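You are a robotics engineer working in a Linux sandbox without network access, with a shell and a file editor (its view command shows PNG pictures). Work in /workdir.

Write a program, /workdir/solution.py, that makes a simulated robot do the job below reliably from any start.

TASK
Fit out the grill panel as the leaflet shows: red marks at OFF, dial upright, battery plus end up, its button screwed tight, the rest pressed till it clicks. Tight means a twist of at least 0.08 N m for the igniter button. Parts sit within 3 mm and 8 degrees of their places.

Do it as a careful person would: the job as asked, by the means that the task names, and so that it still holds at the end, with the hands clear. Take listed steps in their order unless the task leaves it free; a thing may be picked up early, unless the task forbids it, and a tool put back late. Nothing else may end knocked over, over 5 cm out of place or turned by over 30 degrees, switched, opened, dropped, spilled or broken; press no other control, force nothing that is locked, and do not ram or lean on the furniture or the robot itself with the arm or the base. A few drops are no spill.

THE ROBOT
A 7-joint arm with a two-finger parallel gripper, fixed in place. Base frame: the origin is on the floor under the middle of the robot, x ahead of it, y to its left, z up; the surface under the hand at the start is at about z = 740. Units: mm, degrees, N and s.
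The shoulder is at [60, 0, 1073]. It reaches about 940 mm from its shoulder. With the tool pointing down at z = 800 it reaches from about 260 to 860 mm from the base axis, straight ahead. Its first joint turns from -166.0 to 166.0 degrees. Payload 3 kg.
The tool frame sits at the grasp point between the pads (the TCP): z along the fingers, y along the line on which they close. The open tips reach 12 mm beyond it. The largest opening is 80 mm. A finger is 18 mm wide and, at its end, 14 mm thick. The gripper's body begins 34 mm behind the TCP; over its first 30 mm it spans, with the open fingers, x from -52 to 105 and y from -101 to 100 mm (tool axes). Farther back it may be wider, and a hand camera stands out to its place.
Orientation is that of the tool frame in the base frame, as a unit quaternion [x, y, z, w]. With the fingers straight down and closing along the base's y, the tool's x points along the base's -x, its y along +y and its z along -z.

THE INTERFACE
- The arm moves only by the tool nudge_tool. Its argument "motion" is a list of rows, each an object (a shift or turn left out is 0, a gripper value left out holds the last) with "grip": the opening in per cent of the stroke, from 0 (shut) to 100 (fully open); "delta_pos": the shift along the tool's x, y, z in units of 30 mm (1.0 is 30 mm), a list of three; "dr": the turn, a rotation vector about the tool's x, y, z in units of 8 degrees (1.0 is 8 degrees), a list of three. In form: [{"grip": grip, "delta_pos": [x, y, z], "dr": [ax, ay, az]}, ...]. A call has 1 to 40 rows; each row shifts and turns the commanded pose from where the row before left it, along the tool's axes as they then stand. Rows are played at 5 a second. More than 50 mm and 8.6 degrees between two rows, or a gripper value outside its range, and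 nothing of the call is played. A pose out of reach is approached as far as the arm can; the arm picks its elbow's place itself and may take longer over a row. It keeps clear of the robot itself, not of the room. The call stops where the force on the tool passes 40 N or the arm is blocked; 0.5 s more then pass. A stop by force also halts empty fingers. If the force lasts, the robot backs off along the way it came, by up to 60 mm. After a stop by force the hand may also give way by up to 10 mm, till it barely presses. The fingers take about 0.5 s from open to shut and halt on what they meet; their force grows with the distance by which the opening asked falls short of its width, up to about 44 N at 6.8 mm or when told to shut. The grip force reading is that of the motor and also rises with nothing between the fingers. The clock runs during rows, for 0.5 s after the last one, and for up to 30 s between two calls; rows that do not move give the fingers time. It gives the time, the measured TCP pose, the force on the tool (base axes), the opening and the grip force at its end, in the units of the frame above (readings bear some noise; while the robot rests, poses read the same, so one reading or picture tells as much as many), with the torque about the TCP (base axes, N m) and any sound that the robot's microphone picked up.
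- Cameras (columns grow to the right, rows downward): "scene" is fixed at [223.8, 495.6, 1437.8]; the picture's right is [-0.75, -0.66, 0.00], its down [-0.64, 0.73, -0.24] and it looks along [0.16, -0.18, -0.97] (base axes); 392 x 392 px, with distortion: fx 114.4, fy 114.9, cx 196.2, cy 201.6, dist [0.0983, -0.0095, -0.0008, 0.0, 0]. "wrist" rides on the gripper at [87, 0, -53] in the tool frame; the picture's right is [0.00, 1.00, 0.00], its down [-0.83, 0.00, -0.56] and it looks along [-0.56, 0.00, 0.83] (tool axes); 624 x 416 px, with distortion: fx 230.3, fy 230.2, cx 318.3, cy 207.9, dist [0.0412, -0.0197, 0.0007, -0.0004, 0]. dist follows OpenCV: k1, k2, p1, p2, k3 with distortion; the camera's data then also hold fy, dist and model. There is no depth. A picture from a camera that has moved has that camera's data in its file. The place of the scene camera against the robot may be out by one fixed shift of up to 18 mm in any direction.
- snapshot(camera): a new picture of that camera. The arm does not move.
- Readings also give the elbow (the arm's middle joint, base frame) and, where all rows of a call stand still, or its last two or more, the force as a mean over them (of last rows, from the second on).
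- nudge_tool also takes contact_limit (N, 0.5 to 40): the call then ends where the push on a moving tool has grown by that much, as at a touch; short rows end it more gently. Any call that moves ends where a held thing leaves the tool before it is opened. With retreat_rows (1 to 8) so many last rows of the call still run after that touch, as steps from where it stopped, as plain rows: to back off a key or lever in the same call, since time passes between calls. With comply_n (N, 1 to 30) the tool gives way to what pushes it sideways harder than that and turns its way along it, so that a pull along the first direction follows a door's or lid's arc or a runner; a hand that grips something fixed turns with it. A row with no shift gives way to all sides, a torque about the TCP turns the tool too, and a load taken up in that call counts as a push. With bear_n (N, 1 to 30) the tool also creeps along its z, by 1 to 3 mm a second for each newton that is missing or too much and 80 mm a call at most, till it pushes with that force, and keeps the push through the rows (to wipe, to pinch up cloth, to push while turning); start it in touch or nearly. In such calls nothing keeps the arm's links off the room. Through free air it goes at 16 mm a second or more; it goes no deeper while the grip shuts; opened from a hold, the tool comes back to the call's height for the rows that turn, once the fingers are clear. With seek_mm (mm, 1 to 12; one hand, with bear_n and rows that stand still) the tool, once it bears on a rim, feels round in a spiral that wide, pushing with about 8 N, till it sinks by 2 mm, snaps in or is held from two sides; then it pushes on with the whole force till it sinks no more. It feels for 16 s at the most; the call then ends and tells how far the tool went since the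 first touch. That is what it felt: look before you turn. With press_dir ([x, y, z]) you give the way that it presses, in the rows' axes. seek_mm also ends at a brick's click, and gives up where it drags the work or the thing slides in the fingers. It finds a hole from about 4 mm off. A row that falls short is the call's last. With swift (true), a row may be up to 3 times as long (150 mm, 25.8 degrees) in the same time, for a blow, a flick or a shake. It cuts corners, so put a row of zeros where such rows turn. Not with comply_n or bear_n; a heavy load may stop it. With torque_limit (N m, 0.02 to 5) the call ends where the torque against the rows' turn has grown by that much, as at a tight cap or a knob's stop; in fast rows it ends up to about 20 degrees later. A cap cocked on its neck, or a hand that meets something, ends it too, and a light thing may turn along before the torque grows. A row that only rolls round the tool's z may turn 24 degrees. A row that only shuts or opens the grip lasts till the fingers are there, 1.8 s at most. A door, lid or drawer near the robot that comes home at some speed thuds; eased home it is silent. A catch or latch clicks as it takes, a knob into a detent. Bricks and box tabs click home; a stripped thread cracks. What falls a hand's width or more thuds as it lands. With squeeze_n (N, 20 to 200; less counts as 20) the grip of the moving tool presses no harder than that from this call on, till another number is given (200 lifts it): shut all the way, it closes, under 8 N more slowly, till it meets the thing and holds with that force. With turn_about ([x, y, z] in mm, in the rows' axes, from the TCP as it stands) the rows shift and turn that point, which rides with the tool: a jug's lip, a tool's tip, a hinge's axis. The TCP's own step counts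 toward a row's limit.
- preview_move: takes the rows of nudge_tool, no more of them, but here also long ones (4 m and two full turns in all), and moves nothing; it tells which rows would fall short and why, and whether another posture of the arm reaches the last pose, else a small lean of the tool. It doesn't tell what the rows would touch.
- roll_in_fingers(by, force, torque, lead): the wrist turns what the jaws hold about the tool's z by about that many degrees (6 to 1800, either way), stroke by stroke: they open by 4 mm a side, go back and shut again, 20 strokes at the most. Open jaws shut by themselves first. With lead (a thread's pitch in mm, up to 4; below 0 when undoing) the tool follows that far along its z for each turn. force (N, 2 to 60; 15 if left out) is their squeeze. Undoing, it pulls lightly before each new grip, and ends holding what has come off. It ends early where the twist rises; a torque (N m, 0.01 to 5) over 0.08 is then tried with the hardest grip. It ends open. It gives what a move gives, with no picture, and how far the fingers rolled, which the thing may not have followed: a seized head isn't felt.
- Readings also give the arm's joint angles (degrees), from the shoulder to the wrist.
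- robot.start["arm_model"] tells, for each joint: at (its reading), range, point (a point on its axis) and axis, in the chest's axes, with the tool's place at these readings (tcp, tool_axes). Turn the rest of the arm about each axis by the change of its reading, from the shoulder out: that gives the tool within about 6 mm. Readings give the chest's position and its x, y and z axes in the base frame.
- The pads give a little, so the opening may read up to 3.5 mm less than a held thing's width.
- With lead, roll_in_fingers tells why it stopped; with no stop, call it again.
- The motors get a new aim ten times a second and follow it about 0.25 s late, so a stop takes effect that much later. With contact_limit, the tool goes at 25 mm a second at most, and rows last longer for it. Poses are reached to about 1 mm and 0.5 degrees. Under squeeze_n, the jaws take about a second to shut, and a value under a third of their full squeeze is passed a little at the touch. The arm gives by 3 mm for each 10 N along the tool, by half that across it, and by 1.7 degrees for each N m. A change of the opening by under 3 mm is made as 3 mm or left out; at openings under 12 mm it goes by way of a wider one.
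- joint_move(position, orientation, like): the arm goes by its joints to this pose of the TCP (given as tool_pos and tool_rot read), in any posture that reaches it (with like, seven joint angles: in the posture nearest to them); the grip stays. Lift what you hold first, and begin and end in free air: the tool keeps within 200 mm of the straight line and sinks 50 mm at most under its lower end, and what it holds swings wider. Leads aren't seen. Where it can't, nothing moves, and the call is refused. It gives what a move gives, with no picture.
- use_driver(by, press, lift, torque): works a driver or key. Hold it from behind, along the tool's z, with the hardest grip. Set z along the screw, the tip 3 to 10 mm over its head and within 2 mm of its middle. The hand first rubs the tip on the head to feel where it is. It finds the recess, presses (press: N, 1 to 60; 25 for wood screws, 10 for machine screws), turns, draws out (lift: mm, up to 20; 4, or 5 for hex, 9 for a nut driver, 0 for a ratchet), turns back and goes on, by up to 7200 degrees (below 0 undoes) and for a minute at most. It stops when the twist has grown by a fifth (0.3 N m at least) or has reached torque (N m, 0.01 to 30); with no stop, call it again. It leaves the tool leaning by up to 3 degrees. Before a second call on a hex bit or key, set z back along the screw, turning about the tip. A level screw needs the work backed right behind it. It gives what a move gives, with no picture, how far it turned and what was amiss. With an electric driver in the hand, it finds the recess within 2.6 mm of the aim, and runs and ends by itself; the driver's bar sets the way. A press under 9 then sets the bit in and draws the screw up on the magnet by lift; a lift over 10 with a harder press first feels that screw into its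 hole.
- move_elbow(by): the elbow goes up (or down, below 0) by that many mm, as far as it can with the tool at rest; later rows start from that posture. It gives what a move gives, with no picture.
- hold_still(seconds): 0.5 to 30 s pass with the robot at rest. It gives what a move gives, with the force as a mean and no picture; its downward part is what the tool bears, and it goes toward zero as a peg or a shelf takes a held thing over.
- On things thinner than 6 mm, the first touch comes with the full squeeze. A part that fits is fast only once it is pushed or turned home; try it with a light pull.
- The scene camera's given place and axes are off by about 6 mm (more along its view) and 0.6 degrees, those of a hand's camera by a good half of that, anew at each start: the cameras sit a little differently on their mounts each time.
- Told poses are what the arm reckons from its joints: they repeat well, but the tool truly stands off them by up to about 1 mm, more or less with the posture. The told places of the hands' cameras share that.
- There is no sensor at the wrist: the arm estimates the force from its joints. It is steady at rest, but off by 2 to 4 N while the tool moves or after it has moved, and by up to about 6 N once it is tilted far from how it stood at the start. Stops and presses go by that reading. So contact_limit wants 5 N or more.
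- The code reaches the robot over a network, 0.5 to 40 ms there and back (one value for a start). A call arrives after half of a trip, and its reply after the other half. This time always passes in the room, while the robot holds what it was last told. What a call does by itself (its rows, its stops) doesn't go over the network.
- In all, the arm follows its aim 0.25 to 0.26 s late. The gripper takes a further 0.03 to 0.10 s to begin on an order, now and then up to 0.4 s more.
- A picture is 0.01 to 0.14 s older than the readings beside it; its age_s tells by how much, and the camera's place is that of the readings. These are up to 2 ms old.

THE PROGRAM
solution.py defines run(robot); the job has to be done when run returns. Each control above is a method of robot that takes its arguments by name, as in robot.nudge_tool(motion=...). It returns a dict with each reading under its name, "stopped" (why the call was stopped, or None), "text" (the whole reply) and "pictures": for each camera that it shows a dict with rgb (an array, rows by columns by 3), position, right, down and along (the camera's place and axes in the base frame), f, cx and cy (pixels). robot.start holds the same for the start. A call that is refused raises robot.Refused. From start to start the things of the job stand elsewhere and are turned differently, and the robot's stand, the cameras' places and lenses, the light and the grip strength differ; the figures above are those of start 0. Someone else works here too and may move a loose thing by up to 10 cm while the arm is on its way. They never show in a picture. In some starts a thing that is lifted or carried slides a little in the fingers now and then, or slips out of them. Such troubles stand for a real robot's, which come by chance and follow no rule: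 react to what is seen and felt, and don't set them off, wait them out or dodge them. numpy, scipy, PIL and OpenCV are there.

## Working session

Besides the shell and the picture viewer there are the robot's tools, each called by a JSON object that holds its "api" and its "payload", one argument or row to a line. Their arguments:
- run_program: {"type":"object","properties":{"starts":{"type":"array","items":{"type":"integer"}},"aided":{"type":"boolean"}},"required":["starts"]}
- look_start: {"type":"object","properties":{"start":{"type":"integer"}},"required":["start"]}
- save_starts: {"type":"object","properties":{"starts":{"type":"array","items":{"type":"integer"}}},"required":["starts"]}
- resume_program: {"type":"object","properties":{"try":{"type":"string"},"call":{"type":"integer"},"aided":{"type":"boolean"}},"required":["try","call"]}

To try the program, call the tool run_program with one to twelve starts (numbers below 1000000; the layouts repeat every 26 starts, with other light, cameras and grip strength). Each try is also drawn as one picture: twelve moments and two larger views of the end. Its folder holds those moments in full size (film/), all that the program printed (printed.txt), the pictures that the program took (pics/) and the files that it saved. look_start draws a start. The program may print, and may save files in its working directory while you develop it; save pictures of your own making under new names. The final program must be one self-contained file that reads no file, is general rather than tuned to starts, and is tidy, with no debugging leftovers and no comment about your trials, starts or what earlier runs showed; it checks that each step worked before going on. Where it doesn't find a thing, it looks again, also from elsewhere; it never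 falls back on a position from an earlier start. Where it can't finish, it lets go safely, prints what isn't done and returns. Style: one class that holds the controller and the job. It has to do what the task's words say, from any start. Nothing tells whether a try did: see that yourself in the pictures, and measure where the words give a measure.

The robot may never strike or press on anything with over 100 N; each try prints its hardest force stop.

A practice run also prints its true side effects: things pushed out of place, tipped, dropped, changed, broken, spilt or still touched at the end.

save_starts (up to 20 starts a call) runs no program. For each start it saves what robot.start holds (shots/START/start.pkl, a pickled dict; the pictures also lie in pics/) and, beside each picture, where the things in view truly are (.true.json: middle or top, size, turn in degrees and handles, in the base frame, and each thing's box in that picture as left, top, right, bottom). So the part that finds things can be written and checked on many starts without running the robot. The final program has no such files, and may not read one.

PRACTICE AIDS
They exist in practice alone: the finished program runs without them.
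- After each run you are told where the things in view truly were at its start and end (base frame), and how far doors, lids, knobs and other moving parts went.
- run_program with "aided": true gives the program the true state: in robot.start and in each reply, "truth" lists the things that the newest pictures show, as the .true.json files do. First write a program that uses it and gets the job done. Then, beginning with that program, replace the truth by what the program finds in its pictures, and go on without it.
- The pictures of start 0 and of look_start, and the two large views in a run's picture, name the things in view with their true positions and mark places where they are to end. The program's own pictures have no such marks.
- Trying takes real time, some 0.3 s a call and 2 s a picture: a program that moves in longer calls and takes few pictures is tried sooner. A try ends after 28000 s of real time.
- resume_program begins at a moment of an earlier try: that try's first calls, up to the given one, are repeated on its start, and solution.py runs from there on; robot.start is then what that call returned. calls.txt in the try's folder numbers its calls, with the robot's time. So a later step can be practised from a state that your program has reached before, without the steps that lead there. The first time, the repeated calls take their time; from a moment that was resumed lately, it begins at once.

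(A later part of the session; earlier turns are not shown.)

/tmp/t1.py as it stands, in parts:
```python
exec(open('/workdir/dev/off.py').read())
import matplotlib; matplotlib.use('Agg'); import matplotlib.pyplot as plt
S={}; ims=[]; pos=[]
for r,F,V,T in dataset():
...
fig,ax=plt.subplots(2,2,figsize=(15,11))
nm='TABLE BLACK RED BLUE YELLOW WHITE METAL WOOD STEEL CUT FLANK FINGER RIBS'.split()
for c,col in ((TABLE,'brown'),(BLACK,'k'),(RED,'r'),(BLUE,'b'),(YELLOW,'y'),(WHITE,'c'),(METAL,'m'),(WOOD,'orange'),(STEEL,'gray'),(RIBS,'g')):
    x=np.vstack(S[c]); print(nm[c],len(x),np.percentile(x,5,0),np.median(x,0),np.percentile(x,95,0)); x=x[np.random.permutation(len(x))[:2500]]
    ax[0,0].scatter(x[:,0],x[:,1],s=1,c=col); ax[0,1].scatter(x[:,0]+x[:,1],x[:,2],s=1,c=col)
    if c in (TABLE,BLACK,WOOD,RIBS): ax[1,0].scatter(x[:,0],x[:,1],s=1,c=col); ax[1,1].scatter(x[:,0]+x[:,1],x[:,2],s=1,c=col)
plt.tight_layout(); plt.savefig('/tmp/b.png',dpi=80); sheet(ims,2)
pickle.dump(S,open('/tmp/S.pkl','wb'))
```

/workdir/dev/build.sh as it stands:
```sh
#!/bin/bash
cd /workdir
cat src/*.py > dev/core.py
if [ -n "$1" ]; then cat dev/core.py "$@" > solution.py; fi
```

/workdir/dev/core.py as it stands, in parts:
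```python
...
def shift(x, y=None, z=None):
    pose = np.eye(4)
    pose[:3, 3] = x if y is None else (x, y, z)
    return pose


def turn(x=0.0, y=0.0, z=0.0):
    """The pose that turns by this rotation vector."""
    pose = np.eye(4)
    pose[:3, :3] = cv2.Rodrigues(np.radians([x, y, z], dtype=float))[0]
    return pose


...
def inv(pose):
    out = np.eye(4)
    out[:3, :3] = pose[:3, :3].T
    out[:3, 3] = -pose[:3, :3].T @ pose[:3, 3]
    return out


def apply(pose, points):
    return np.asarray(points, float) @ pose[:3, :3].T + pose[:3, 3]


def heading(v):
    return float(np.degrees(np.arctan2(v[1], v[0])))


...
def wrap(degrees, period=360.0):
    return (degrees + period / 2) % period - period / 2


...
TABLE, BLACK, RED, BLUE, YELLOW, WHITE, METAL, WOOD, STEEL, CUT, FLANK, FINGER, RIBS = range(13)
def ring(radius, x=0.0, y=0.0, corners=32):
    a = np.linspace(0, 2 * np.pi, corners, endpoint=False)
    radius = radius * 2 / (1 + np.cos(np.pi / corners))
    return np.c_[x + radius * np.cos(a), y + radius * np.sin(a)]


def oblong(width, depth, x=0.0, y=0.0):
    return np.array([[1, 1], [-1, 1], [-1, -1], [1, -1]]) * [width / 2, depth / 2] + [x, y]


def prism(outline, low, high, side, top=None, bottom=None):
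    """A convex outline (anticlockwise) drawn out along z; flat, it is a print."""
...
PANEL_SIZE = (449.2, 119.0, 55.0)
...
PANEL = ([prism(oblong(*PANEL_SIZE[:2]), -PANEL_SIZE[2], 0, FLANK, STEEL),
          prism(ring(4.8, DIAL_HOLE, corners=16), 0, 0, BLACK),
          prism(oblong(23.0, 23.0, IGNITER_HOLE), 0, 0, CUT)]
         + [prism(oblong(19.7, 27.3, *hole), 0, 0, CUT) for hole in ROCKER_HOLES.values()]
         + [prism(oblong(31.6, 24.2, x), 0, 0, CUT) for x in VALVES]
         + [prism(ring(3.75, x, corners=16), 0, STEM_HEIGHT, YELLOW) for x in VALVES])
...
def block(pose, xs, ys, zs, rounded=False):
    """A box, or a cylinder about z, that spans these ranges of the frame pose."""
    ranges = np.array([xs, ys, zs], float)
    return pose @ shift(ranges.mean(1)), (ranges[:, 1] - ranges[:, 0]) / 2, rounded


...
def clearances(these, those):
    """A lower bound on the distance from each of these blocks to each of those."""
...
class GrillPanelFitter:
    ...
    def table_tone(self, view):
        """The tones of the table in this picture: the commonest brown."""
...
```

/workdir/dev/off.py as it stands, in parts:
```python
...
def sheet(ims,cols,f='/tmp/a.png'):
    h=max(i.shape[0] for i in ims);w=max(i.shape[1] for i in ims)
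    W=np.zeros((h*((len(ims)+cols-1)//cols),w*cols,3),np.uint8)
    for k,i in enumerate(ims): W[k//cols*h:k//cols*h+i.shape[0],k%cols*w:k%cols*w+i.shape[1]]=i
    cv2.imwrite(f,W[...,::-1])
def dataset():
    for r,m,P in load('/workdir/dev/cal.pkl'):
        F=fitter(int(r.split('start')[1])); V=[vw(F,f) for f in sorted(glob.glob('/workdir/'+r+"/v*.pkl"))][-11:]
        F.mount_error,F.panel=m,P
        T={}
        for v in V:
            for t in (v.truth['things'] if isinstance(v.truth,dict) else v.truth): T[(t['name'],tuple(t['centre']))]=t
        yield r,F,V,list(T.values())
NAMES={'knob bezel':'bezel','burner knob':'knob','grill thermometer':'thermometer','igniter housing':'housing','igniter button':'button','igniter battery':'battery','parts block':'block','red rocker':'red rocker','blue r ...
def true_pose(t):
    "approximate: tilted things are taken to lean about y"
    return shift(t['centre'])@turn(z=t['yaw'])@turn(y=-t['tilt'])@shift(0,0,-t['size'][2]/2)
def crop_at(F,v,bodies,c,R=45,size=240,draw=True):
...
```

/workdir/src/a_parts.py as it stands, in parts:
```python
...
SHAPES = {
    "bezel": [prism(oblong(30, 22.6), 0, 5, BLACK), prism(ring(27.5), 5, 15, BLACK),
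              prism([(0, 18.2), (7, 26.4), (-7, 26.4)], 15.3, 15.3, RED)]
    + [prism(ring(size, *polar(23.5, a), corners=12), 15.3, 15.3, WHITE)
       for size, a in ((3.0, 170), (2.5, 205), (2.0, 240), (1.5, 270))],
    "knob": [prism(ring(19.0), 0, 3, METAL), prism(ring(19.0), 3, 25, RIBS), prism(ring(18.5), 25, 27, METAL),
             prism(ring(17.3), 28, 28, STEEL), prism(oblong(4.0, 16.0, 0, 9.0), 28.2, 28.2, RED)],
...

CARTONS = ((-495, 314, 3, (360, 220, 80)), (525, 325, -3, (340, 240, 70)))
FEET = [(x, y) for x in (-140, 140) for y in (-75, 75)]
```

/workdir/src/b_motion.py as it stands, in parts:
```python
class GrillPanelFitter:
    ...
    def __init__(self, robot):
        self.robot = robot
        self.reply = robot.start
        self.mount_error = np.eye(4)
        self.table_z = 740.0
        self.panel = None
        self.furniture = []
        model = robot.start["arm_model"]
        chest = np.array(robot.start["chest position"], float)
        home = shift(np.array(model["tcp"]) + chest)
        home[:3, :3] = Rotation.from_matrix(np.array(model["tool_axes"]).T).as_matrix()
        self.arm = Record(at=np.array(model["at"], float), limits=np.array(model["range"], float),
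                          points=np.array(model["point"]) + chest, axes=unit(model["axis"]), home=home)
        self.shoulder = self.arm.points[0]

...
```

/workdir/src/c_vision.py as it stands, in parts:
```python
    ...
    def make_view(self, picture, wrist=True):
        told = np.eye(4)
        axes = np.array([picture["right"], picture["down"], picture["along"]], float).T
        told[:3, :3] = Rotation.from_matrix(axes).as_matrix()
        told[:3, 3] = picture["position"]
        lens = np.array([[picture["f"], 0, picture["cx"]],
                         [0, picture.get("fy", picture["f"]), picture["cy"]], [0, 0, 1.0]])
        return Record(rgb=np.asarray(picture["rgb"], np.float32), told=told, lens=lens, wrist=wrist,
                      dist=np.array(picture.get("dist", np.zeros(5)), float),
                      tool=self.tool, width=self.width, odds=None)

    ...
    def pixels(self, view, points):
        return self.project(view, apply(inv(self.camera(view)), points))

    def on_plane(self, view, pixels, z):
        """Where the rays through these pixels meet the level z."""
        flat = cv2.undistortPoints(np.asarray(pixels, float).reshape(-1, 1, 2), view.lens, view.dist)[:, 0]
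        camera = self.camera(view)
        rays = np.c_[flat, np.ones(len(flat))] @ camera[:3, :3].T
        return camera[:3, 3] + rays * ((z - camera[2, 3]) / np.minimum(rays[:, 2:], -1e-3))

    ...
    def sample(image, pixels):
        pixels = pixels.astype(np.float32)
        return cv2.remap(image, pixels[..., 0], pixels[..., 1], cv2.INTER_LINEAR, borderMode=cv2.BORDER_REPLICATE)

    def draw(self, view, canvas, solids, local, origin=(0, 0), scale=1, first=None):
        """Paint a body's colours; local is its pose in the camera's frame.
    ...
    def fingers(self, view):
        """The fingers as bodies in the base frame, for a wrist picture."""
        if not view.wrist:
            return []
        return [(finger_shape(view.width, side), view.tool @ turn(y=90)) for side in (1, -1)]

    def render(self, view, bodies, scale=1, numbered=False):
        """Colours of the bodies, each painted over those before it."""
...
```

```bash
cd /workdir; python3 - <<'E'
s=open('/tmp/t1.py').read()
s=s.replace("import matplotlib; matplotlib.use('Agg'); import matplotlib.pyplot as plt\n","")
s=s[:s.index("fig,ax=")]+'''
nm='TABLE BLACK RED BLUE YELLOW WHITE METAL WOOD STEEL CUT FLANK FINGER RIBS'.split()
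P=[np.full((416,624,3),255,np.uint8) for _ in range(2)]
for c,col in ((TABLE,(140,80,30)),(BLACK,(0,0,0)),(RED,(255,0,0)),(BLUE,(0,0,255)),(YELLOW,(220,220,0)),(WHITE,(0,220,220)),(METAL,(255,0,255)),(WOOD,(255,150,0)),(STEEL,(150,150,150)),(RIBS,(0,160,0))):
    x=np.vstack(S[c]); print(nm[c],len(x),np.percentile(x,5,0),np.median(x,0),np.percentile(x,95,0)); x=x[np.random.permutation(len(x))[:2500]]
    for im,(a,b) in zip(P,((x[:,0]*300+280,208-x[:,1]*230),((x[:,0]+x[:,1])*250+360,140-x[:,2]*110))):
        im[np.clip(b,0,415).astype(int),np.clip(a,0,623).astype(int)]=col
sheet(ims+P,2)
pickle.dump(S,open('/tmp/S.pkl','wb'))
'''
open('/tmp/t1.py','w').write(s)
E
python3 /tmp/t1.py
```

```text
burner tubes carton [-494.57  314.7    40.  ] 3.9478779652542357 [360.0, 220.0, 80.0]
heat shields carton [525.8  324.38  35.  ] -3.0521220347457643 [340.0, 240.0, 70.0]
burner tubes carton [-494.88  315.18   40.  ] 3.9995496713853527 [360.0, 220.0, 80.0]
heat shields carton [524.76 325.07  35.  ] -3.0004503286146473 [340.0, 240.0, 70.0]
[-491.74 -255.79    7.  ] [502.46 180.11  45.  ]
TABLE 20000 [-0.05 -0.06 -0.45] [ 0.   -0.   -0.09] [0.04 0.05 0.18]
BLACK 20000 [-0.27 -0.33 -1.35] [-0.2  -0.23 -0.65] [-0.02 -0.08 -0.01]
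RED 11412 [ 0.26 -0.24 -0.7 ] [ 0.88 -0.13 -0.13] [1.06 0.04 0.23]
BLUE 5887 [-0.82 -0.89 -1.01] [-0.47 -0.74 -0.26] [0.04 0.13 0.16]
YELLOW 12248 [-0.14  0.08 -0.69] [-0.06  0.4  -0.25] [-0.    0.56  0.36]
WHITE 7374 [-0.28 -0.28 -0.86] [-0.22 -0.22  0.56] [0.02 0.02 0.83]
METAL 6397 [-0.24 -0.28 -0.72] [-0.05 -0.08 -0.14] [0.05 0.09 0.58]
WOOD 12000 [ 0.01  0.11 -0.65] [ 0.05  0.19 -0.03] [0.13 0.3  0.25]
STEEL 20000 [-0.3  -0.34 -0.15] [-0.23 -0.25  0.45] [-0.15 -0.1   0.72]
RIBS 10680 [-0.13 -0.19 -1.63] [-0.03 -0.05 -1.03] [ 0.08  0.1  -0.59]
```

View /tmp/a.png

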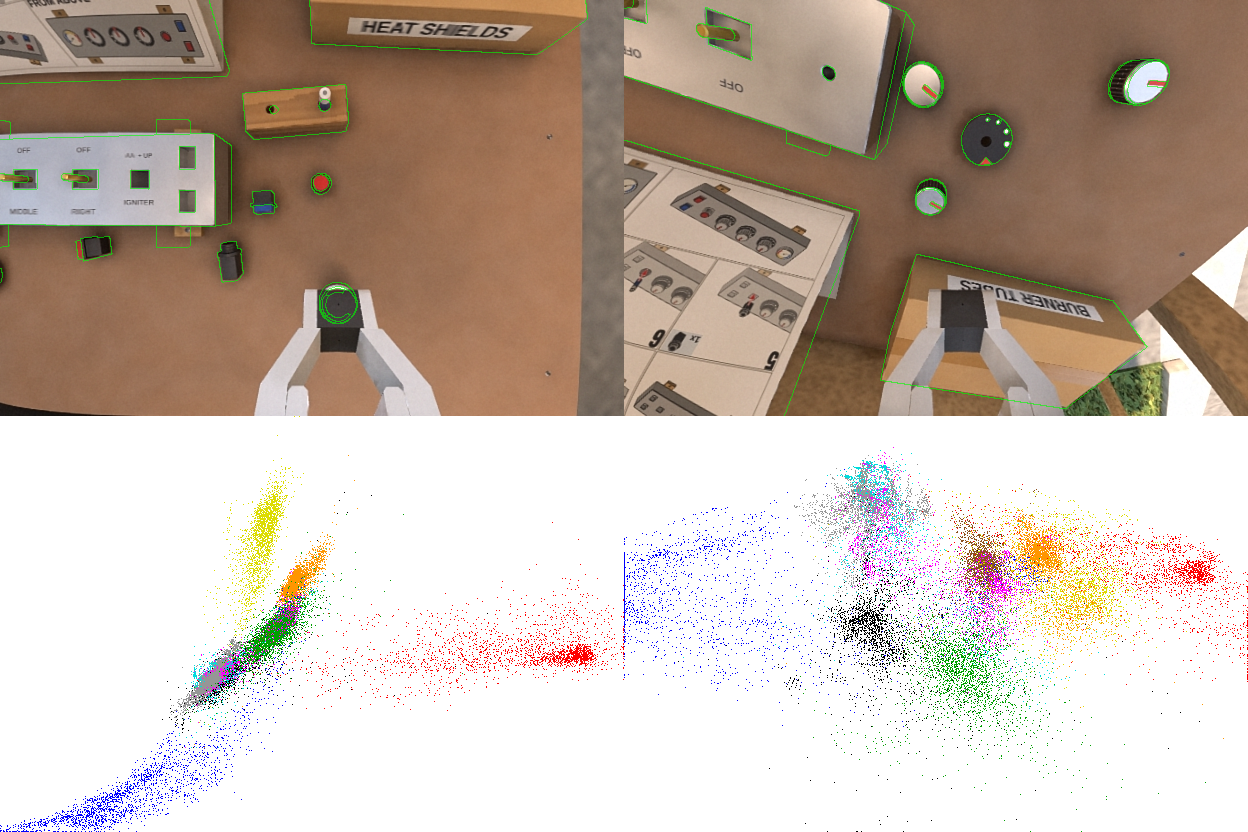

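```bash
cd /workdir; python3 - <<'E'
s=open('src/a_parts.py').read()
s=s[:s.index("CARTONS =")]+'''HEIGHTS = {kind: max(solid.high for solid in shape) for kind, shape in SHAPES.items()}
COUNTS = {kind: 3 if kind in ("bezel", "knob") else 1 for kind in SHAPES}
BATTERY_FOOT = 20.0

# The ways a thing can lie: its tilt, its possible spins about its own axis, and the turn
# about the vertical after which it looks the same.
ROLLING = tuple(range(0, 360, 60))
RESTS = {"bezel": ((0, (0,), 360), (180, (0,), 180)),
         "knob": ((0, (0,), 360), (90, (0, 120, 240), 360), (180, (0,), 1)),
         "thermometer": ((0, (0,), 360), (54, ROLLING, 360), (90, ROLLING, 360), (180, (0,), 1)),
         "housing": ((0, (0,), 90), (83, (0,), 360), (180, (0,), 90)),
         "battery": ((0, (0,), 1), (90, (0,), 360)),
         "button": ((0, (0,), 1), (90, (0,), 360), (180, (0,), 1)),
         "red rocker": ((0, (0,), 180), (81, (0,), 360), (82, (90,), 360), (180, (0,), 180)),
         "block": ((0, (0,), 360),)}
RESTS["blue rocker"] = RESTS["red rocker"]


def corners_of(kind):
    return np.vstack([solid.corners for solid in SHAPES[kind]])


def resting(kind, tilt, spin=0.0):
    """The pose of a thing that lies on z = 0 with its middle over the origin."""
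    pose = turn(y=-tilt) @ turn(z=spin) @ shift(0, 0, -HEIGHTS[kind] / 2)
    return shift(0, 0, -apply(pose, corners_of(kind))[:, 2].min()) @ pose


def middle_of(thing):
    return apply(thing.pose, [0, 0, HEIGHTS[thing.kind] / 2])


def blocks_of(kind, pose):
    return [block(pose, *zip(solid.corners.min(0), solid.corners.max(0)), len(solid.outline) > 4)
            for solid in SHAPES[kind] if solid.high > solid.low]


# What stands round the panel, on the table under its middle: pose and ranges of each box.
FURNITURE = ([(shift(-495, 315, 0) @ turn(z=4), (-182, 182), (-112, 112), (0, 81)),
              (shift(525, 325, 0) @ turn(z=-3), (-172, 172), (-122, 122), (0, 71)),
              (shift(5, 165, 0) @ turn(x=54), (-213, 213), (0, 332), (-60, 4)),
              (np.eye(4), (-900, 900), (450, 500), (0, 400))]
             + [(shift(x, 0, 0), (-21, 21), (-92, 92), (0, 9)) for x in (-160, 160)])
WORK_AREA = ((-660, 660), (-330, 440))

# Each colour as a mixture of (share, means, spreads) in warmth, greenness and brightness,
# all as log ratios to the table round about.
PALE = (1.0, (-0.47, -0.02, 0.45), (0.12, 0.05, 0.33))
TONES = {TABLE: ((0.7, (0, 0, 0), (0.055, 0.04, 0.17)), (0.2, (-0.02, -0.01, -0.45), (0.09, 0.05, 0.3)),
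                 (0.1, (0, 0.01, 0.3), (0.1, 0.05, 0.3))),
         BLACK: ((0.7, (-0.43, -0.03, -0.6), (0.1, 0.05, 0.3)), (0.3, (-0.2, -0.02, -1.0), (0.12, 0.06, 0.35))),
         RIBS: ((1.0, (-0.12, -0.02, -0.9), (0.16, 0.06, 0.35)),),
         RED: ((0.7, (0.72, -0.98, -0.1), (0.25, 0.25, 0.4)), (0.3, (0.2, -0.5, 0), (0.25, 0.16, 0.5))),
         BLUE: ((1.0, (-1.25, -0.24, -0.3), (0.35, 0.16, 0.5)),),
         YELLOW: ((1.0, (0.3, 0.48, 0), (0.22, 0.15, 0.5)),),
         WHITE: (PALE,), STEEL: (PALE,),
         METAL: ((0.5, (-0.42, -0.02, 0.2), (0.16, 0.05, 0.45)), (0.5, (-0.02, 0, -0.2), (0.11, 0.05, 0.25))),
         WOOD: ((1.0, (0.26, 0.14, 0), (0.09, 0.05, 0.33)),)}

'''
open('src/a_parts.py','w').write(s)
s=open('src/b_motion.py').read()
s=s.replace("        self.furniture = []\n","        self.furniture = []\n        self.things = []\n        self.fitted = []\n        self.held = None\n")
open('src/b_motion.py','w').write(s)
s=open('src/c_vision.py').read()
s=s.replace("tool=self.tool, width=self.width, odds=None)","tool=self.tool, width=self.width, odds=None)")
open('src/c_vision.py','w').write(s)
E
cat > src/e_parts.py <<'E'
    # ------------------------------------------------------ the loose parts

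    @property
    def table(self):
        return self.panel @ shift(0, 0, -PANEL_SIZE[2])

    def ground(self, view):
        """Masks of the pixels that would show the bare table and the bare face of the panel."""
        height, width = view.rgb.shape[:2]
        grid = np.stack(np.meshgrid(np.arange(0, width, 4) + 1.5, np.arange(0, height, 4) + 1.5), -1)
        spots = apply(inv(self.table), self.on_plane(view, grid, self.table[2, 3])).reshape(grid.shape[:2] + (3,))
        inside = np.all((spots[..., :2] > np.array(WORK_AREA)[:, 0]) & (spots[..., :2] < np.array(WORK_AREA)[:, 1]), -1)
        inside = cv2.resize(inside.astype(np.uint8), (width, height), interpolation=cv2.INTER_NEAREST) > 0
        pieces = [([prism(oblong((xs[1] - xs[0]) / 4, ys[1] - ys[0], x, np.mean(ys)), *zs, FLANK)], self.table @ pose)
                  for pose, xs, ys, zs in FURNITURE for x in np.linspace(*xs, 9)[1::2]]
        camera = inv(self.camera(view))
        ahead = [body for body in pieces if apply(camera @ body[1], body[0][0].corners)[:, 2].min() > 20]
        colours = self.render(view, ahead + [(PANEL, self.panel)] + self.fingers(view))
        colours[self.render(view, [(SHAPES[thing.kind], thing.pose) for thing in self.fitted]) > 0] = FLANK
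        shrink = np.ones((5, 5), np.uint8)
        return [cv2.erode(mask.astype(np.uint8), shrink) > 0 for mask in (inside & (colours == 0), colours == STEEL)]

    def weigh(self, view):
        """For each pixel and colour, the log odds of that colour against the bare ground."""
        on_table, on_panel = self.ground(view)
        tones = self.tones(cv2.GaussianBlur(view.rgb, (0, 0), 0.6)) - self.table_tone(view)
        tones = np.dstack([tones[..., 0] + tones[..., 1], tones[..., 1] - tones[..., 0], tones[..., 2]]).astype(np.float32)
        brown = (on_table & (np.abs(tones[..., 0]) < 0.16) & (np.abs(tones[..., 1]) < 0.08)).astype(np.float32)
        tones -= cv2.blur(tones * brown[..., None], (61, 61)) / (cv2.blur(brown, (61, 61))[..., None] + 0.02)
        chance = {colour: 0.01 + sum(share / np.prod(spread) / 15.7 * np.exp(
            -0.5 * (((tones - np.float32(mean)) / np.float32(spread)) ** 2).sum(-1)) for share, mean, spread in mixture)
            for colour, mixture in TONES.items()}
        bare = np.where(on_panel, chance[STEEL] + 0.2 * chance[METAL], chance[TABLE] + 0.3 * chance[WOOD])
        view.odds = np.zeros(tones.shape[:2] + (16,), np.float32)
        for colour in set(TONES) - {TABLE}:
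            view.odds[..., colour] = np.clip(np.log(chance[colour] / (chance[TABLE] if colour == WOOD else bare)), -3, 3)
        view.odds[on_panel, WOOD] = 0
        view.odds[on_panel, METAL] = 0
        view.open, view.on_panel = on_table | on_panel, on_panel
        view.odds[~view.open] = 0

    def window(self, view, point, radius, taken):
        """The odds round a point, coarsened to about a pixel for 1.5 mm; None if it is hardly seen."""
        at = self.pixels(view, point + np.vstack([np.zeros(3), np.eye(3)]))
        steps = at[1:] - at[0]
        camera = inv(self.camera(view))
        size = np.array(view.rgb.shape[1::-1])
        if apply(camera, point)[2] < 50 or np.any(at[0] < 4) or np.any(at[0] > size - 5):
            return None
        density = np.linalg.svd(steps)[1][0]
        coarse = max(1, int(density * 1.5 + 0.3))
        half = int(radius * density / coarse) + 1
        origin = np.rint(at[0]).astype(int) - half * coarse
        span = (2 * half + 1) * coarse
        low, high = np.maximum(origin, 0), np.minimum(origin + span, size)
        source = np.s_[low[1]:high[1], low[0]:high[0]]
        odds = np.zeros((span, span, 16), np.float32)
        part = odds[low[1] - origin[1]:high[1] - origin[1], low[0] - origin[0]:high[0] - origin[0]]
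        part[...] = np.where(taken[source][..., None], np.minimum(view.odds[source], 0) * 0.3, view.odds[source])
        part[..., 15] = view.open[source]
        odds = odds.reshape(2 * half + 1, coarse, 2 * half + 1, coarse, 16).mean((1, 3))
        seen = odds[half * 2 // 3:half * 4 // 3, half * 2 // 3:half * 4 // 3, 15].mean()
        return Record(view=view, camera=camera, odds=odds, origin=origin, scale=1 / coarse, half=half,
                      steps=steps / coarse, worth=seen * min(density, 1.2)) if seen > 0.15 else None

    def stencil(self, window, kind, pose):
        canvas = np.zeros(window.odds.shape[:2], np.uint8)
        self.draw(window.view, canvas, SHAPES[kind], window.camera @ pose, window.origin, window.scale)
        return canvas

    def evidence(self, windows, kind, pose):
        """The log odds that the thing is there, and over how many open pixels they are summed."""
        total = area = 0.0
        for window in windows:
            canvas = self.stencil(window, kind, pose)
            rows, columns = np.nonzero(canvas)
            total += window.odds[rows, columns, canvas[rows, columns]].sum()
            area += window.odds[rows, columns, 15].sum()
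        return total, area

    def best_shift(self, windows, kind, pose, shifts):
        """The best of these level shifts of a pose, and its log odds."""
        total = np.zeros(len(shifts), np.float32)
        for window in windows:
            canvas = self.stencil(window, kind, pose)
            x, y, width, height = cv2.boundingRect(canvas)
            if width == 0:
                continue
            patch = canvas[y:y + height, x:x + width]
            scores = sum(cv2.matchTemplate(window.planes[colour], (patch == colour).astype(np.float32), cv2.TM_CCORR)
                         for colour in np.flatnonzero(np.bincount(patch.ravel())[1:]) + 1)
            total += self.sample(scores, (shifts @ window.steps[:2] + [x, y])[None])[0]
        best = int(np.argmax(total))
        return float(total[best]), shift(*shifts[best], 0) @ pose

    def polish(self, windows, thing):
        """Climb to the best place, turn and spin of a resting thing."""
        moves = [lambda by, pose: shift(by, 0, 0) @ pose, lambda by, pose: shift(0, by, 0) @ pose,
                 lambda by, pose: self.turned_about_middle(thing.kind, pose, 4 * by)]
        if thing.rolls:
            moves.append(lambda by, pose: pose @ turn(z=8 * by))
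        thing.score, thing.area = self.evidence(windows, thing.kind, thing.pose)
        for step in (2.0, 2.0, 1.0, 1.0, 0.5):
            for move in moves:
                for by in (step, -step):
                    pose = move(by, thing.pose)
                    score, area = self.evidence(windows, thing.kind, pose)
                    if score > thing.score:
                        thing.score, thing.area, thing.pose = score, area, pose
                        break
        return thing

    @staticmethod
    def turned_about_middle(kind, pose, by):
        middle = apply(pose, [0, 0, HEIGHTS[kind] / 2])
        return shift(middle) @ turn(z=by) @ shift(-middle) @ pose

    def identify(self, views, taken, spot, kinds):
        """The thing and pose that best explain the pictures near a spot on the table or the panel."""
        radius, play = (125, 30) if kinds == ["block"] else (62, 24)
        windows = [self.window(view, spot + [0, 0, 18], radius, mask) for view, mask in zip(views, taken)]
        windows = sorted(filter(None, windows), key=lambda window: -window.worth)[:3]
        if not windows:
            return None
        for window in windows:
            window.planes = np.ascontiguousarray(window.odds.transpose(2, 0, 1))
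        shifts = np.stack(np.meshgrid(*[np.arange(-play, play + 1, 1.5)] * 2), -1).reshape(-1, 2)
        guesses = []
        for kind in kinds:
            for tilt, spins, period in RESTS[kind]:
                lifts = (0, BATTERY_FOOT) if (kind, tilt) == ("battery", 0) else (0,)
                rests = [shift(0, 0, lift) @ resting(kind, tilt, spin) for spin in spins for lift in lifts]
                step = 10 if kind == "block" else 30 if len(spins) > 1 else 20
                tries = [self.best_shift(windows[:2], kind, shift(spot) @ turn(z=yaw) @ rest, shifts)
                         for yaw in np.arange(0, period, step) for rest in rests]
                for score, pose in sorted(tries, key=lambda t: -t[0])[:2]:
                    guesses.append(Record(kind=kind, pose=pose, tilt=tilt, rolls=len(spins) > 1, score=score))
        best = sorted(guesses, key=lambda guess: -guess.score)[:6]
        return max((self.polish(windows, guess) for guess in best), key=lambda guess: guess.score)

    def claim(self, view, thing):
        """The pixels that a thing explains."""
        mask = (self.render(view, [(SHAPES[thing.kind], thing.pose)]) > 0).astype(np.uint8)
        mask = cv2.dilate(mask, np.ones((3, 3), np.uint8)) > 0
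        if thing.kind == "block":
            mask &= view.odds[..., [BLUE, WHITE, RED]].max(-1) < 1
        return mask

    def clues(self, view, taken, colours):
        """Spots where the picture shows something that is not explained yet, with their areas."""
        mask = ((view.odds[..., colours].max(-1) > 1.2) & ~taken).astype(np.uint8)
        mask = cv2.morphologyEx(cv2.morphologyEx(mask, cv2.MORPH_CLOSE, np.ones((3, 3))), cv2.MORPH_OPEN, np.ones((3, 3)))
        count, labels, stats, _ = cv2.connectedComponentsWithStats(mask)
        depth = cv2.distanceTransform(cv2.copyMakeBorder(mask, 1, 1, 1, 1, cv2.BORDER_CONSTANT), cv2.DIST_L2, 3)[1:-1, 1:-1]
        found = []
        for label in range(1, count):
            rows, columns = np.nonzero(labels == label)
            inner = depth[rows, columns] > 0.6 * depth[rows, columns].max()
            rows, columns = rows[inner], columns[inner]
            k = np.argmin((rows - rows.mean()) ** 2 + (columns - columns.mean()) ** 2)
            level = (self.panel if view.on_panel[rows[k], columns[k]] else self.table)[2, 3]
            spot, *beside = self.on_plane(view, [columns[k], rows[k]] + np.eye(3, 2, -1), level + 20)
            area = np.linalg.norm(np.cross(*(beside - spot)))
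            if area < 14 and stats[label, cv2.CC_STAT_AREA] * area > 110 and depth[rows[k], columns[k]] ** 2 * area > 12:
                found.append((stats[label, cv2.CC_STAT_AREA] * np.sqrt(area), np.r_[spot[:2], level]))
        return found

    def explain(self, views, centre=None, radius=np.inf):
        """Add to the known things those that these pictures show besides."""
        for view in views:
            if view.odds is None:
                self.weigh(view)
        taken = [np.any([np.zeros_like(view.open)] + [self.claim(view, thing) for thing in self.things], 0)
                 for view in views]
        added = []
        for kinds, colours in ((["block"], [WOOD]), (list(SHAPES)[:-1], [BLACK, RIBS, RED, BLUE, WHITE])):
            tried = []
            for _ in range(24):
                clues = [clue for view, mask in zip(views, taken) for clue in self.clues(view, mask, colours)
                         if all(np.linalg.norm(clue[1] - spot) > 12 for spot in tried)
                         and (centre is None or np.linalg.norm((clue[1] - centre)[:2]) < radius)]
                if not clues or kinds == ["block"] and (len(tried) > 2 or self.known("block")):
                    break
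                tried.append(max(clues, key=lambda clue: clue[0])[1])
                thing = self.identify(views, taken, tried[-1], kinds)
                if thing is not None and self.is_credible(thing):
                    self.things.append(thing)
                    added.append(thing)
                    taken = [mask | self.claim(view, thing) for view, mask in zip(views, taken)]
        return added

    def is_credible(self, thing):
        """Whether the evidence is good, and the thing would not stand inside another."""
        others = [b for other in self.things if {other.kind, thing.kind} != {"block", "battery"}
                  for b in blocks_of(other.kind, other.pose)]
        others.append(block(self.panel, (-225, 225), (-60, 60), (-PANEL_SIZE[2], 0)))
        return (thing.score > (600 if thing.kind == "block" else 60) and thing.score > 0.45 * thing.area
                and clearances(blocks_of(thing.kind, thing.pose), others).min() > -5)

    def known(self, kind):
        return sorted((thing for thing in self.things if thing.kind == kind), key=lambda thing: -thing.score)

E
dev/build.sh; cat > dev/tdet.py <<'E'
exec(open('/workdir/dev/off.py').read())
ims=[]
for r,F,V,T in dataset():
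    if len(sys.argv)>1 and r[-2:] not in sys.argv: continue
    t0=time.time(); F.explain(V[6:]); dt=time.time()-t0
    T=[t for t in T if t['name'] in NAMES]; msg=[]; used=set(); errs=[]
    for th in F.things:
        t=min(T,key=lambda t:np.linalg.norm(middle_of(th)-t['centre'])); d=np.linalg.norm(middle_of(th)-t['centre'])
        per={'housing':90 if t['tilt']==0 else 360,'battery':1,'button':1}.get(th.kind,360)
        dy=wrap(heading(true_pose(t)[:3,1])-heading(th.pose[:3,1]),per) if not th.rolls and t['tilt']!=180 else 0
        ok=NAMES[t['name']]==th.kind and d<6 and abs(t['tilt']-th.tilt)<0.5 and abs(dy)<15
        used.add(id(t)); errs.append(th.score/th.area)
        if not ok or th.kind=='thermometer':
            msg.append(f"{'ok' if ok else 'BAD'} {th.kind}/{th.tilt} s={th.score:.0f} m={th.score/th.area:.2f} vs {t['name']}/{t['tilt']} d={d:.1f} dy={dy:.0f}")
        if not ok: ims+=[crop_at(F,v,[(SHAPES[th.kind],th.pose)],middle_of(th),50,200) for v in sorted(V[6:],key=lambda v:np.abs(F.pixels(v,middle_of(th)[None])[0]-[318,180]).max())[:2]]
    msg+=['MISS '+t['name'] for t in T if id(t) not in used]
    print(r[-2:],f'{dt:.0f}s',len(F.things),'minm %.2f'%min(errs),msg,flush=True)
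if ims: sheet(ims[:32],8)
E
python3 dev/tdet.py
```

```text
27 10s 13 minm 1.16 ['BAD thermometer/180 s=1845 m=1.91 vs grill thermometer/0 d=45.1 dy=6', 'BAD battery/0 s=1340 m=1.16 vs igniter battery/0 d=8.6 dy=0']
30 9s 13 minm 1.40 ['ok thermometer/180 s=9322 m=2.73 vs grill thermometer/180 d=1.9 dy=0', 'BAD knob/180 s=4741 m=2.45 vs burner knob/0 d=1.7 dy=96']
32 11s 16 minm 1.52 ['ok thermometer/0 s=6180 m=2.21 vs grill thermometer/0 d=1.0 dy=3', 'BAD red rocker/82 s=1730 m=2.22 vs red rocker/81 d=5.0 dy=-88', 'BAD housing/0 s=3293 m=1.52 vs igniter housing/0 d=1.1 dy=37', 'BAD thermometer/90 s=449 m=2.54 vs red rocker/81 d=230.6 dy=0', 'BAD thermometer/90 s=400 m=2.65 vs red rocker/81 d=232.2 dy=0', 'BAD knob/90 s=187 m=2.10 vs knob bezel/0 d=211.7 dy=0']
34 13s 14 minm 1.62 ['ok thermometer/0 s=6072 m=2.14 vs grill thermometer/0 d=0.8 dy=3', 'BAD knob/90 s=174 m=2.08 vs knob bezel/0 d=225.4 dy=0']
35 18s 15 minm 0.54 ['BAD bezel/180 s=5793 m=1.27 vs burner knob/0 d=80.3 dy=49', 'BAD housing/83 s=3543 m=1.26 vs knob bezel/0 d=31.0 dy=41', 'BAD bezel/180 s=4260 m=0.90 vs burner knob/0 d=32.1 dy=87', 'BAD thermometer/90 s=4608 m=1.57 vs burner knob/0 d=22.7 dy=0', 'BAD thermometer/90 s=2289 m=1.37 vs burner knob/0 d=17.4 dy=0', 'BAD knob/90 s=535 m=1.32 vs knob bezel/0 d=73.6 dy=0', 'BAD bezel/180 s=1912 m=0.54 vs burner knob/0 d=73.2 dy=65', 'MISS igniter battery', 'MISS grill thermometer']
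39 8s 14 minm 1.56 ['ok thermometer/0 s=2992 m=2.05 vs grill thermometer/0 d=0.4 dy=0', 'BAD battery/0 s=1825 m=1.56 vs igniter battery/0 d=6.4 dy=0', 'BAD knob/90 s=169 m=2.03 vs burner knob/0 d=195.6 dy=0']
41 8s 13 minm 0.88 ['BAD knob/180 s=4078 m=2.43 vs burner knob/0 d=0.5 dy=-124', 'BAD battery/0 s=1272 m=1.08 vs igniter battery/0 d=8.3 dy=0', 'ok thermometer/90 s=2280 m=0.88 vs grill thermometer/90 d=4.2 dy=0']
44 10s 14 minm 1.41 ['BAD knob/180 s=2030 m=2.39 vs burner knob/0 d=0.6 dy=108', 'BAD thermometer/90 s=3657 m=1.68 vs grill thermometer/90 d=28.9 dy=0', 'BAD knob/90 s=192 m=1.68 vs knob bezel/0 d=224.0 dy=0']
47 12s 16 minm 1.09 ['ok thermometer/54 s=5360 m=1.96 vs grill thermometer/54 d=1.7 dy=0', 'BAD knob/90 s=3109 m=1.86 vs igniter housing/83 d=6.2 dy=0', 'BAD knob/90 s=1126 m=2.50 vs grill thermometer/54 d=212.3 dy=0', 'BAD knob/90 s=225 m=1.09 vs red rocker/81 d=199.3 dy=0', 'BAD knob/90 s=192 m=2.14 vs burner knob/0 d=323.0 dy=0']
50 8s 13 minm 1.40 ['ok thermometer/0 s=12544 m=2.38 vs grill thermometer/0 d=0.6 dy=1']
```

View /tmp/a.png

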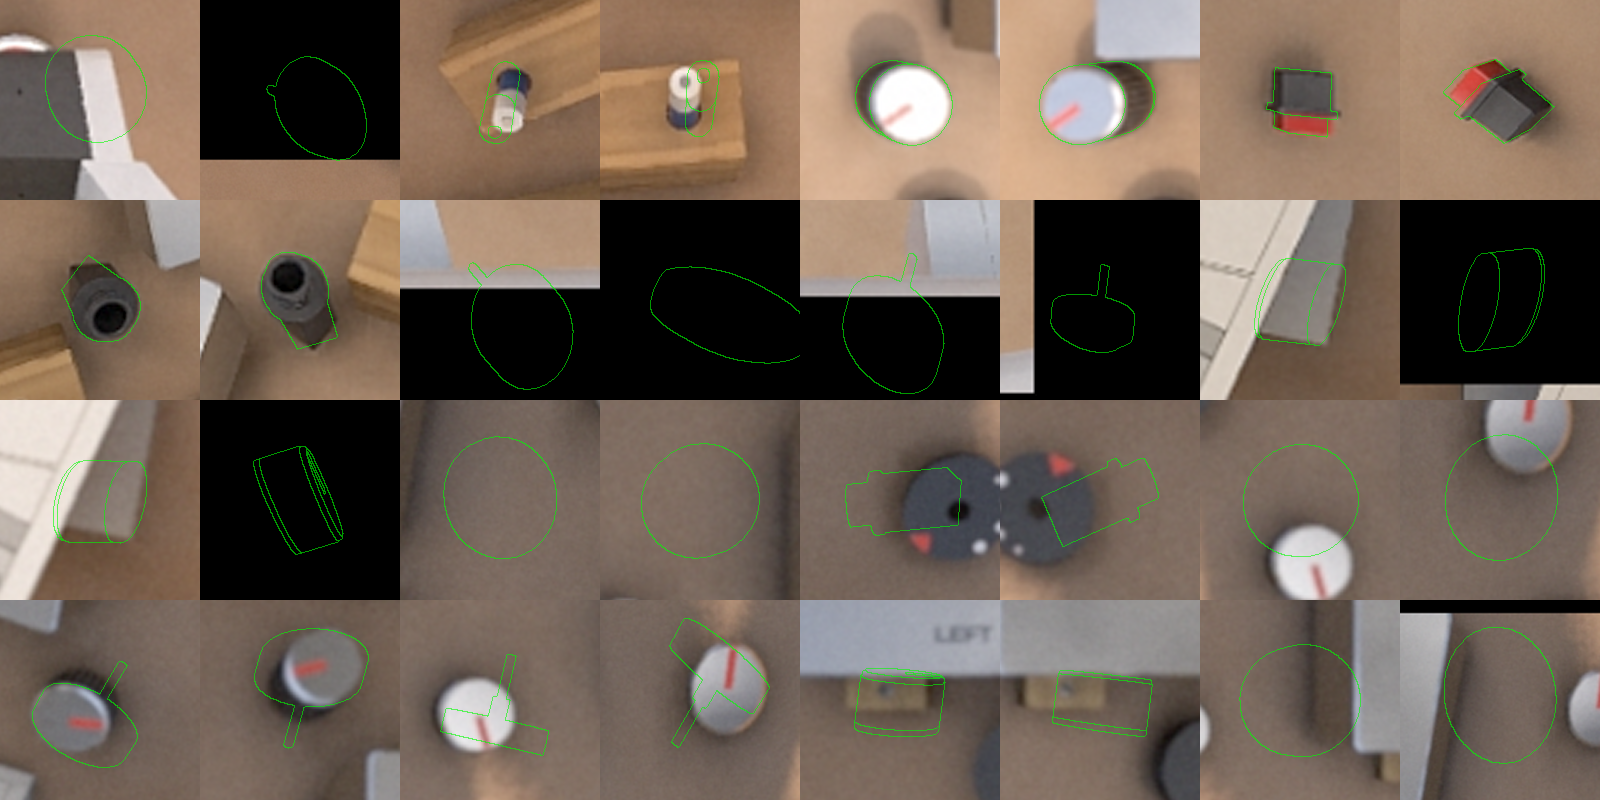

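```bash
cd /workdir; cat > /tmp/t1.py <<'E'
exec(open('/workdir/dev/off.py').read())
ims=[]
for r,F,V,T in dataset():
    if r[-2:] not in ('35',): continue
    for v in (V[6],V[8],V[9]):
        t=F.tones(v.rgb); print(F.table_tone(v))
        ims+=[v.rgb.astype(np.uint8),cv2.applyColorMap(np.clip((t[...,0]+t[...,1]+0.2)*255,0,255).astype(np.uint8),cv2.COLORMAP_JET)[...,::-1]]
sheet([cv2.resize(i,None,fx=.8,fy=.8) for i in ims[::2]+ims[1::2]],3)
E
python3 /tmp/t1.py
```

```text
[0.22 0.17 4.52]
[0.28 0.26 5.11]
[0.28 0.27 5.12]
```

View /tmp/a.png

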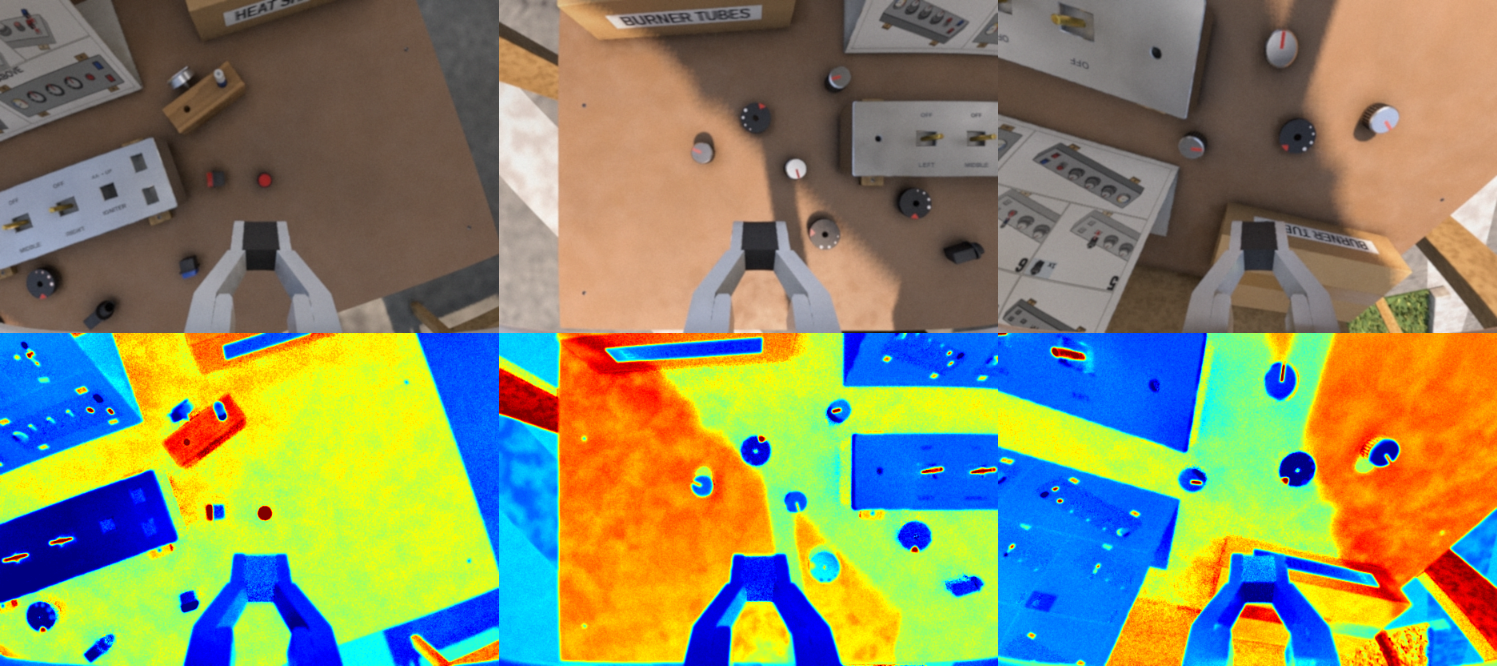

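```bash
cd /workdir; python3 - <<'E'
s=open('src/e_parts.py').read()
a=s.index("    def ground("); b=s.index("        chance = {colour")
s=s[:a]+'''    def ground(self, view):
        """Masks of the pixels that would show the bare table and the bare face of the panel."""
        height, width = view.rgb.shape[:2]
        grid = np.stack(np.meshgrid(np.arange(0, width, 3) + 1, np.arange(0, height, 3) + 1), -1)
        eye = apply(inv(self.table), self.camera(view)[:3, 3])
        spots = apply(inv(self.table), self.on_plane(view, grid, self.table[2, 3]))
        low, high = np.array(WORK_AREA).T
        inside = np.all((spots[:, :2] > low) & (spots[:, :2] < high), 1)
        for pose, *ranges in FURNITURE:
            start = apply(inv(pose), eye)
            cuts = (np.array(ranges).T[:, None] - start) / (apply(inv(pose), spots) - start + 1e-9)
            inside &= cuts.min(0).max(1).clip(0) > cuts.max(0).min(1).clip(max=1)
        inside = np.kron(inside.reshape(grid.shape[:2]), np.ones((3, 3), bool))[:height, :width]
        colours = self.render(view, [(PANEL, self.panel)] + self.fingers(view))
        colours[self.render(view, [(SHAPES[thing.kind], thing.pose) for thing in self.fitted]) > 0] = FLANK
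        shrink = np.ones((5, 5), np.uint8)
        return [cv2.erode(mask.astype(np.uint8), shrink) > 0 for mask in (inside & (colours == 0), colours == STEEL)]

    def against_table(self, view, on_table):
        """Warmth, greenness and brightness, less those of the table near by, in sun or shade."""
        tones = self.tones(cv2.GaussianBlur(view.rgb, (0, 0), 0.6)) - self.table_tone(view)
        tones = np.dstack([tones[..., 0] + tones[..., 1], tones[..., 1] - tones[..., 0], tones[..., 2]]).astype(np.float32)
        small = cv2.blur(tones, (3, 3))[1::4, 1::4]
        brown = on_table[1::4, 1::4] & (np.abs(small[..., 0] + 0.02) < 0.3) & (np.abs(small[..., 1]) < 0.11)
        gain = np.float32([250, 250, 70])
        coded = np.clip(small * gain + 128, 0, 255).astype(np.uint8)
        coded[~brown] = 255 * (np.indices(brown.shape).sum(0) % 2)[~brown][:, None]
        size = int(np.clip(8000 / (self.camera(view)[2, 3] - self.table[2, 3]), 15, 51)) | 1
        local = (cv2.medianBlur(coded, size) - np.float32(128)) / gain
        local *= np.clip(cv2.blur(brown.astype(np.float32), (size, size)) * 10 - 1, 0, 1)[..., None]
        return tones - cv2.resize(local, tones.shape[1::-1])

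    def weigh(self, view):
        """For each pixel and colour, the log odds of that colour against the bare ground."""
        on_table, on_panel = self.ground(view)
        tones = self.against_table(view, on_table)
'''+s[b:]
s=s.replace("mask &= view.odds[..., [BLUE, WHITE, RED]].max(-1) < 1","mask &= view.odds[..., [BLUE, WHITE, RED, BLACK]].max(-1) < 0.3")
s=s.replace("""        return max((self.polish(windows, guess) for guess in best), key=lambda guess: guess.score)""",
"""        return max((self.polish(windows, guess) for guess in best), key=self.merit)

    @staticmethod
    def merit(guess):
        \"\"\"Ways of lying that are seldom met need clearly better evidence.\"\"\"
        return guess.score * (1.0 if guess.tilt in (0, 54, 81, 83) else 0.94)""")
s=s.replace("best = sorted(guesses, key=lambda guess: -guess.score)[:6]","best = sorted(guesses, key=self.merit)[-7:]")
open('src/e_parts.py','w').write(s)
s=open('src/a_parts.py').read()
s=s.replace("(0.2, (-0.02, -0.01, -0.45), (0.09, 0.05, 0.3)),\n                 (0.1, (0, 0.01, 0.3), (0.1, 0.05, 0.3))),","(0.15, (0, -0.01, -0.4), (0.08, 0.05, 0.25)),\n                 (0.05, (-0.14, -0.02, -0.55), (0.06, 0.04, 0.15)), (0.1, (0.1, 0.02, 0.4), (0.12, 0.04, 0.25))),")
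s=s.replace("BLACK: ((0.7, (-0.43, -0.03, -0.6), (0.1, 0.05, 0.3)),","BLACK: ((0.7, (-0.44, -0.03, -0.55), (0.11, 0.05, 0.33)),")
s=s.replace("RED: ((0.7, (0.72, -0.98, -0.1), (0.25, 0.25, 0.4)), (0.3, (0.2, -0.5, 0), (0.25, 0.16, 0.5))),","RED: ((0.55, (0.72, -0.98, -0.1), (0.25, 0.25, 0.4)), (0.25, (0.2, -0.55, 0), (0.25, 0.16, 0.5)),\n               (0.2, (-0.15, -0.3, 0.2), (0.18, 0.09, 0.4))),")
s=s.replace("BLUE: ((1.0, (-1.25, -0.24, -0.3), (0.35, 0.16, 0.5)),),","BLUE: ((0.6, (-1.3, -0.26, -0.3), (0.3, 0.15, 0.45)), (0.4, (-0.85, -0.12, -0.7), (0.2, 0.09, 0.4))),")
s=s.replace("(-213, 213), (0, 332), (-60, 4)),","(-213, 213), (0, 332), (-60, 4)),\n              (np.eye(4), (-215, 225), (175, 400), (0, 15)), (np.eye(4), (-215, 225), (260, 400), (0, 130)),")
s=s.replace('"knob": [prism(ring(19.0), 0, 3, METAL)','"knob": [prism(ring(4.5, corners=12), 0, 0.1, BLACK), prism(ring(19.0), 0.1, 3, METAL)')
open('src/a_parts.py','w').write(s)
E
dev/build.sh; python3 dev/tdet.py
```

```text
27 9s 13 minm 1.32 ['BAD thermometer/54 s=1883 m=2.27 vs grill thermometer/0 d=50.6 dy=0', 'BAD battery/0 s=1543 m=1.32 vs igniter battery/0 d=7.0 dy=-0']
30 8s 13 minm 1.42 ['ok thermometer/180 s=9285 m=2.72 vs grill thermometer/180 d=1.9 dy=0']
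32 11s 15 minm 0.53 ['ok thermometer/0 s=6432 m=2.30 vs grill thermometer/0 d=1.0 dy=3', 'BAD housing/0 s=3768 m=1.72 vs igniter housing/0 d=1.4 dy=-25', 'BAD battery/0 s=644 m=0.53 vs igniter battery/0 d=12.1 dy=0', 'BAD housing/83 s=443 m=3.00 vs red rocker/81 d=246.8 dy=92', 'BAD thermometer/54 s=357 m=2.48 vs red rocker/81 d=220.5 dy=0']
34 10s 13 minm 1.68 ['ok thermometer/0 s=6534 m=2.30 vs grill thermometer/0 d=0.8 dy=5']
35 17s 13 minm 0.51 ['ok thermometer/54 s=4111 m=1.90 vs grill thermometer/54 d=1.4 dy=0', 'BAD battery/0 s=646 m=0.51 vs igniter battery/0 d=13.5 dy=0']
39 10s 13 minm 1.44 ['ok thermometer/0 s=3142 m=2.15 vs grill thermometer/0 d=1.0 dy=0', 'BAD battery/0 s=1686 m=1.44 vs igniter battery/0 d=7.5 dy=0']
41 12s 13 minm 0.71 ['BAD thermometer/180 s=3054 m=0.99 vs grill thermometer/90 d=24.4 dy=96', 'BAD battery/0 s=814 m=0.71 vs igniter battery/0 d=11.8 dy=-0']
44 12s 13 minm 1.40 ['BAD thermometer/180 s=4022 m=1.44 vs grill thermometer/90 d=21.8 dy=162']
47 14s 14 minm 0.47 ['BAD thermometer/90 s=1440 m=0.47 vs knob bezel/0 d=34.1 dy=0', 'ok thermometer/54 s=5749 m=2.09 vs grill thermometer/54 d=1.9 dy=0', 'BAD thermometer/54 s=220 m=1.04 vs red rocker/81 d=196.6 dy=0']
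50 11s 13 minm 1.44 ['ok thermometer/0 s=12912 m=2.45 vs grill thermometer/0 d=0.6 dy=3']
```

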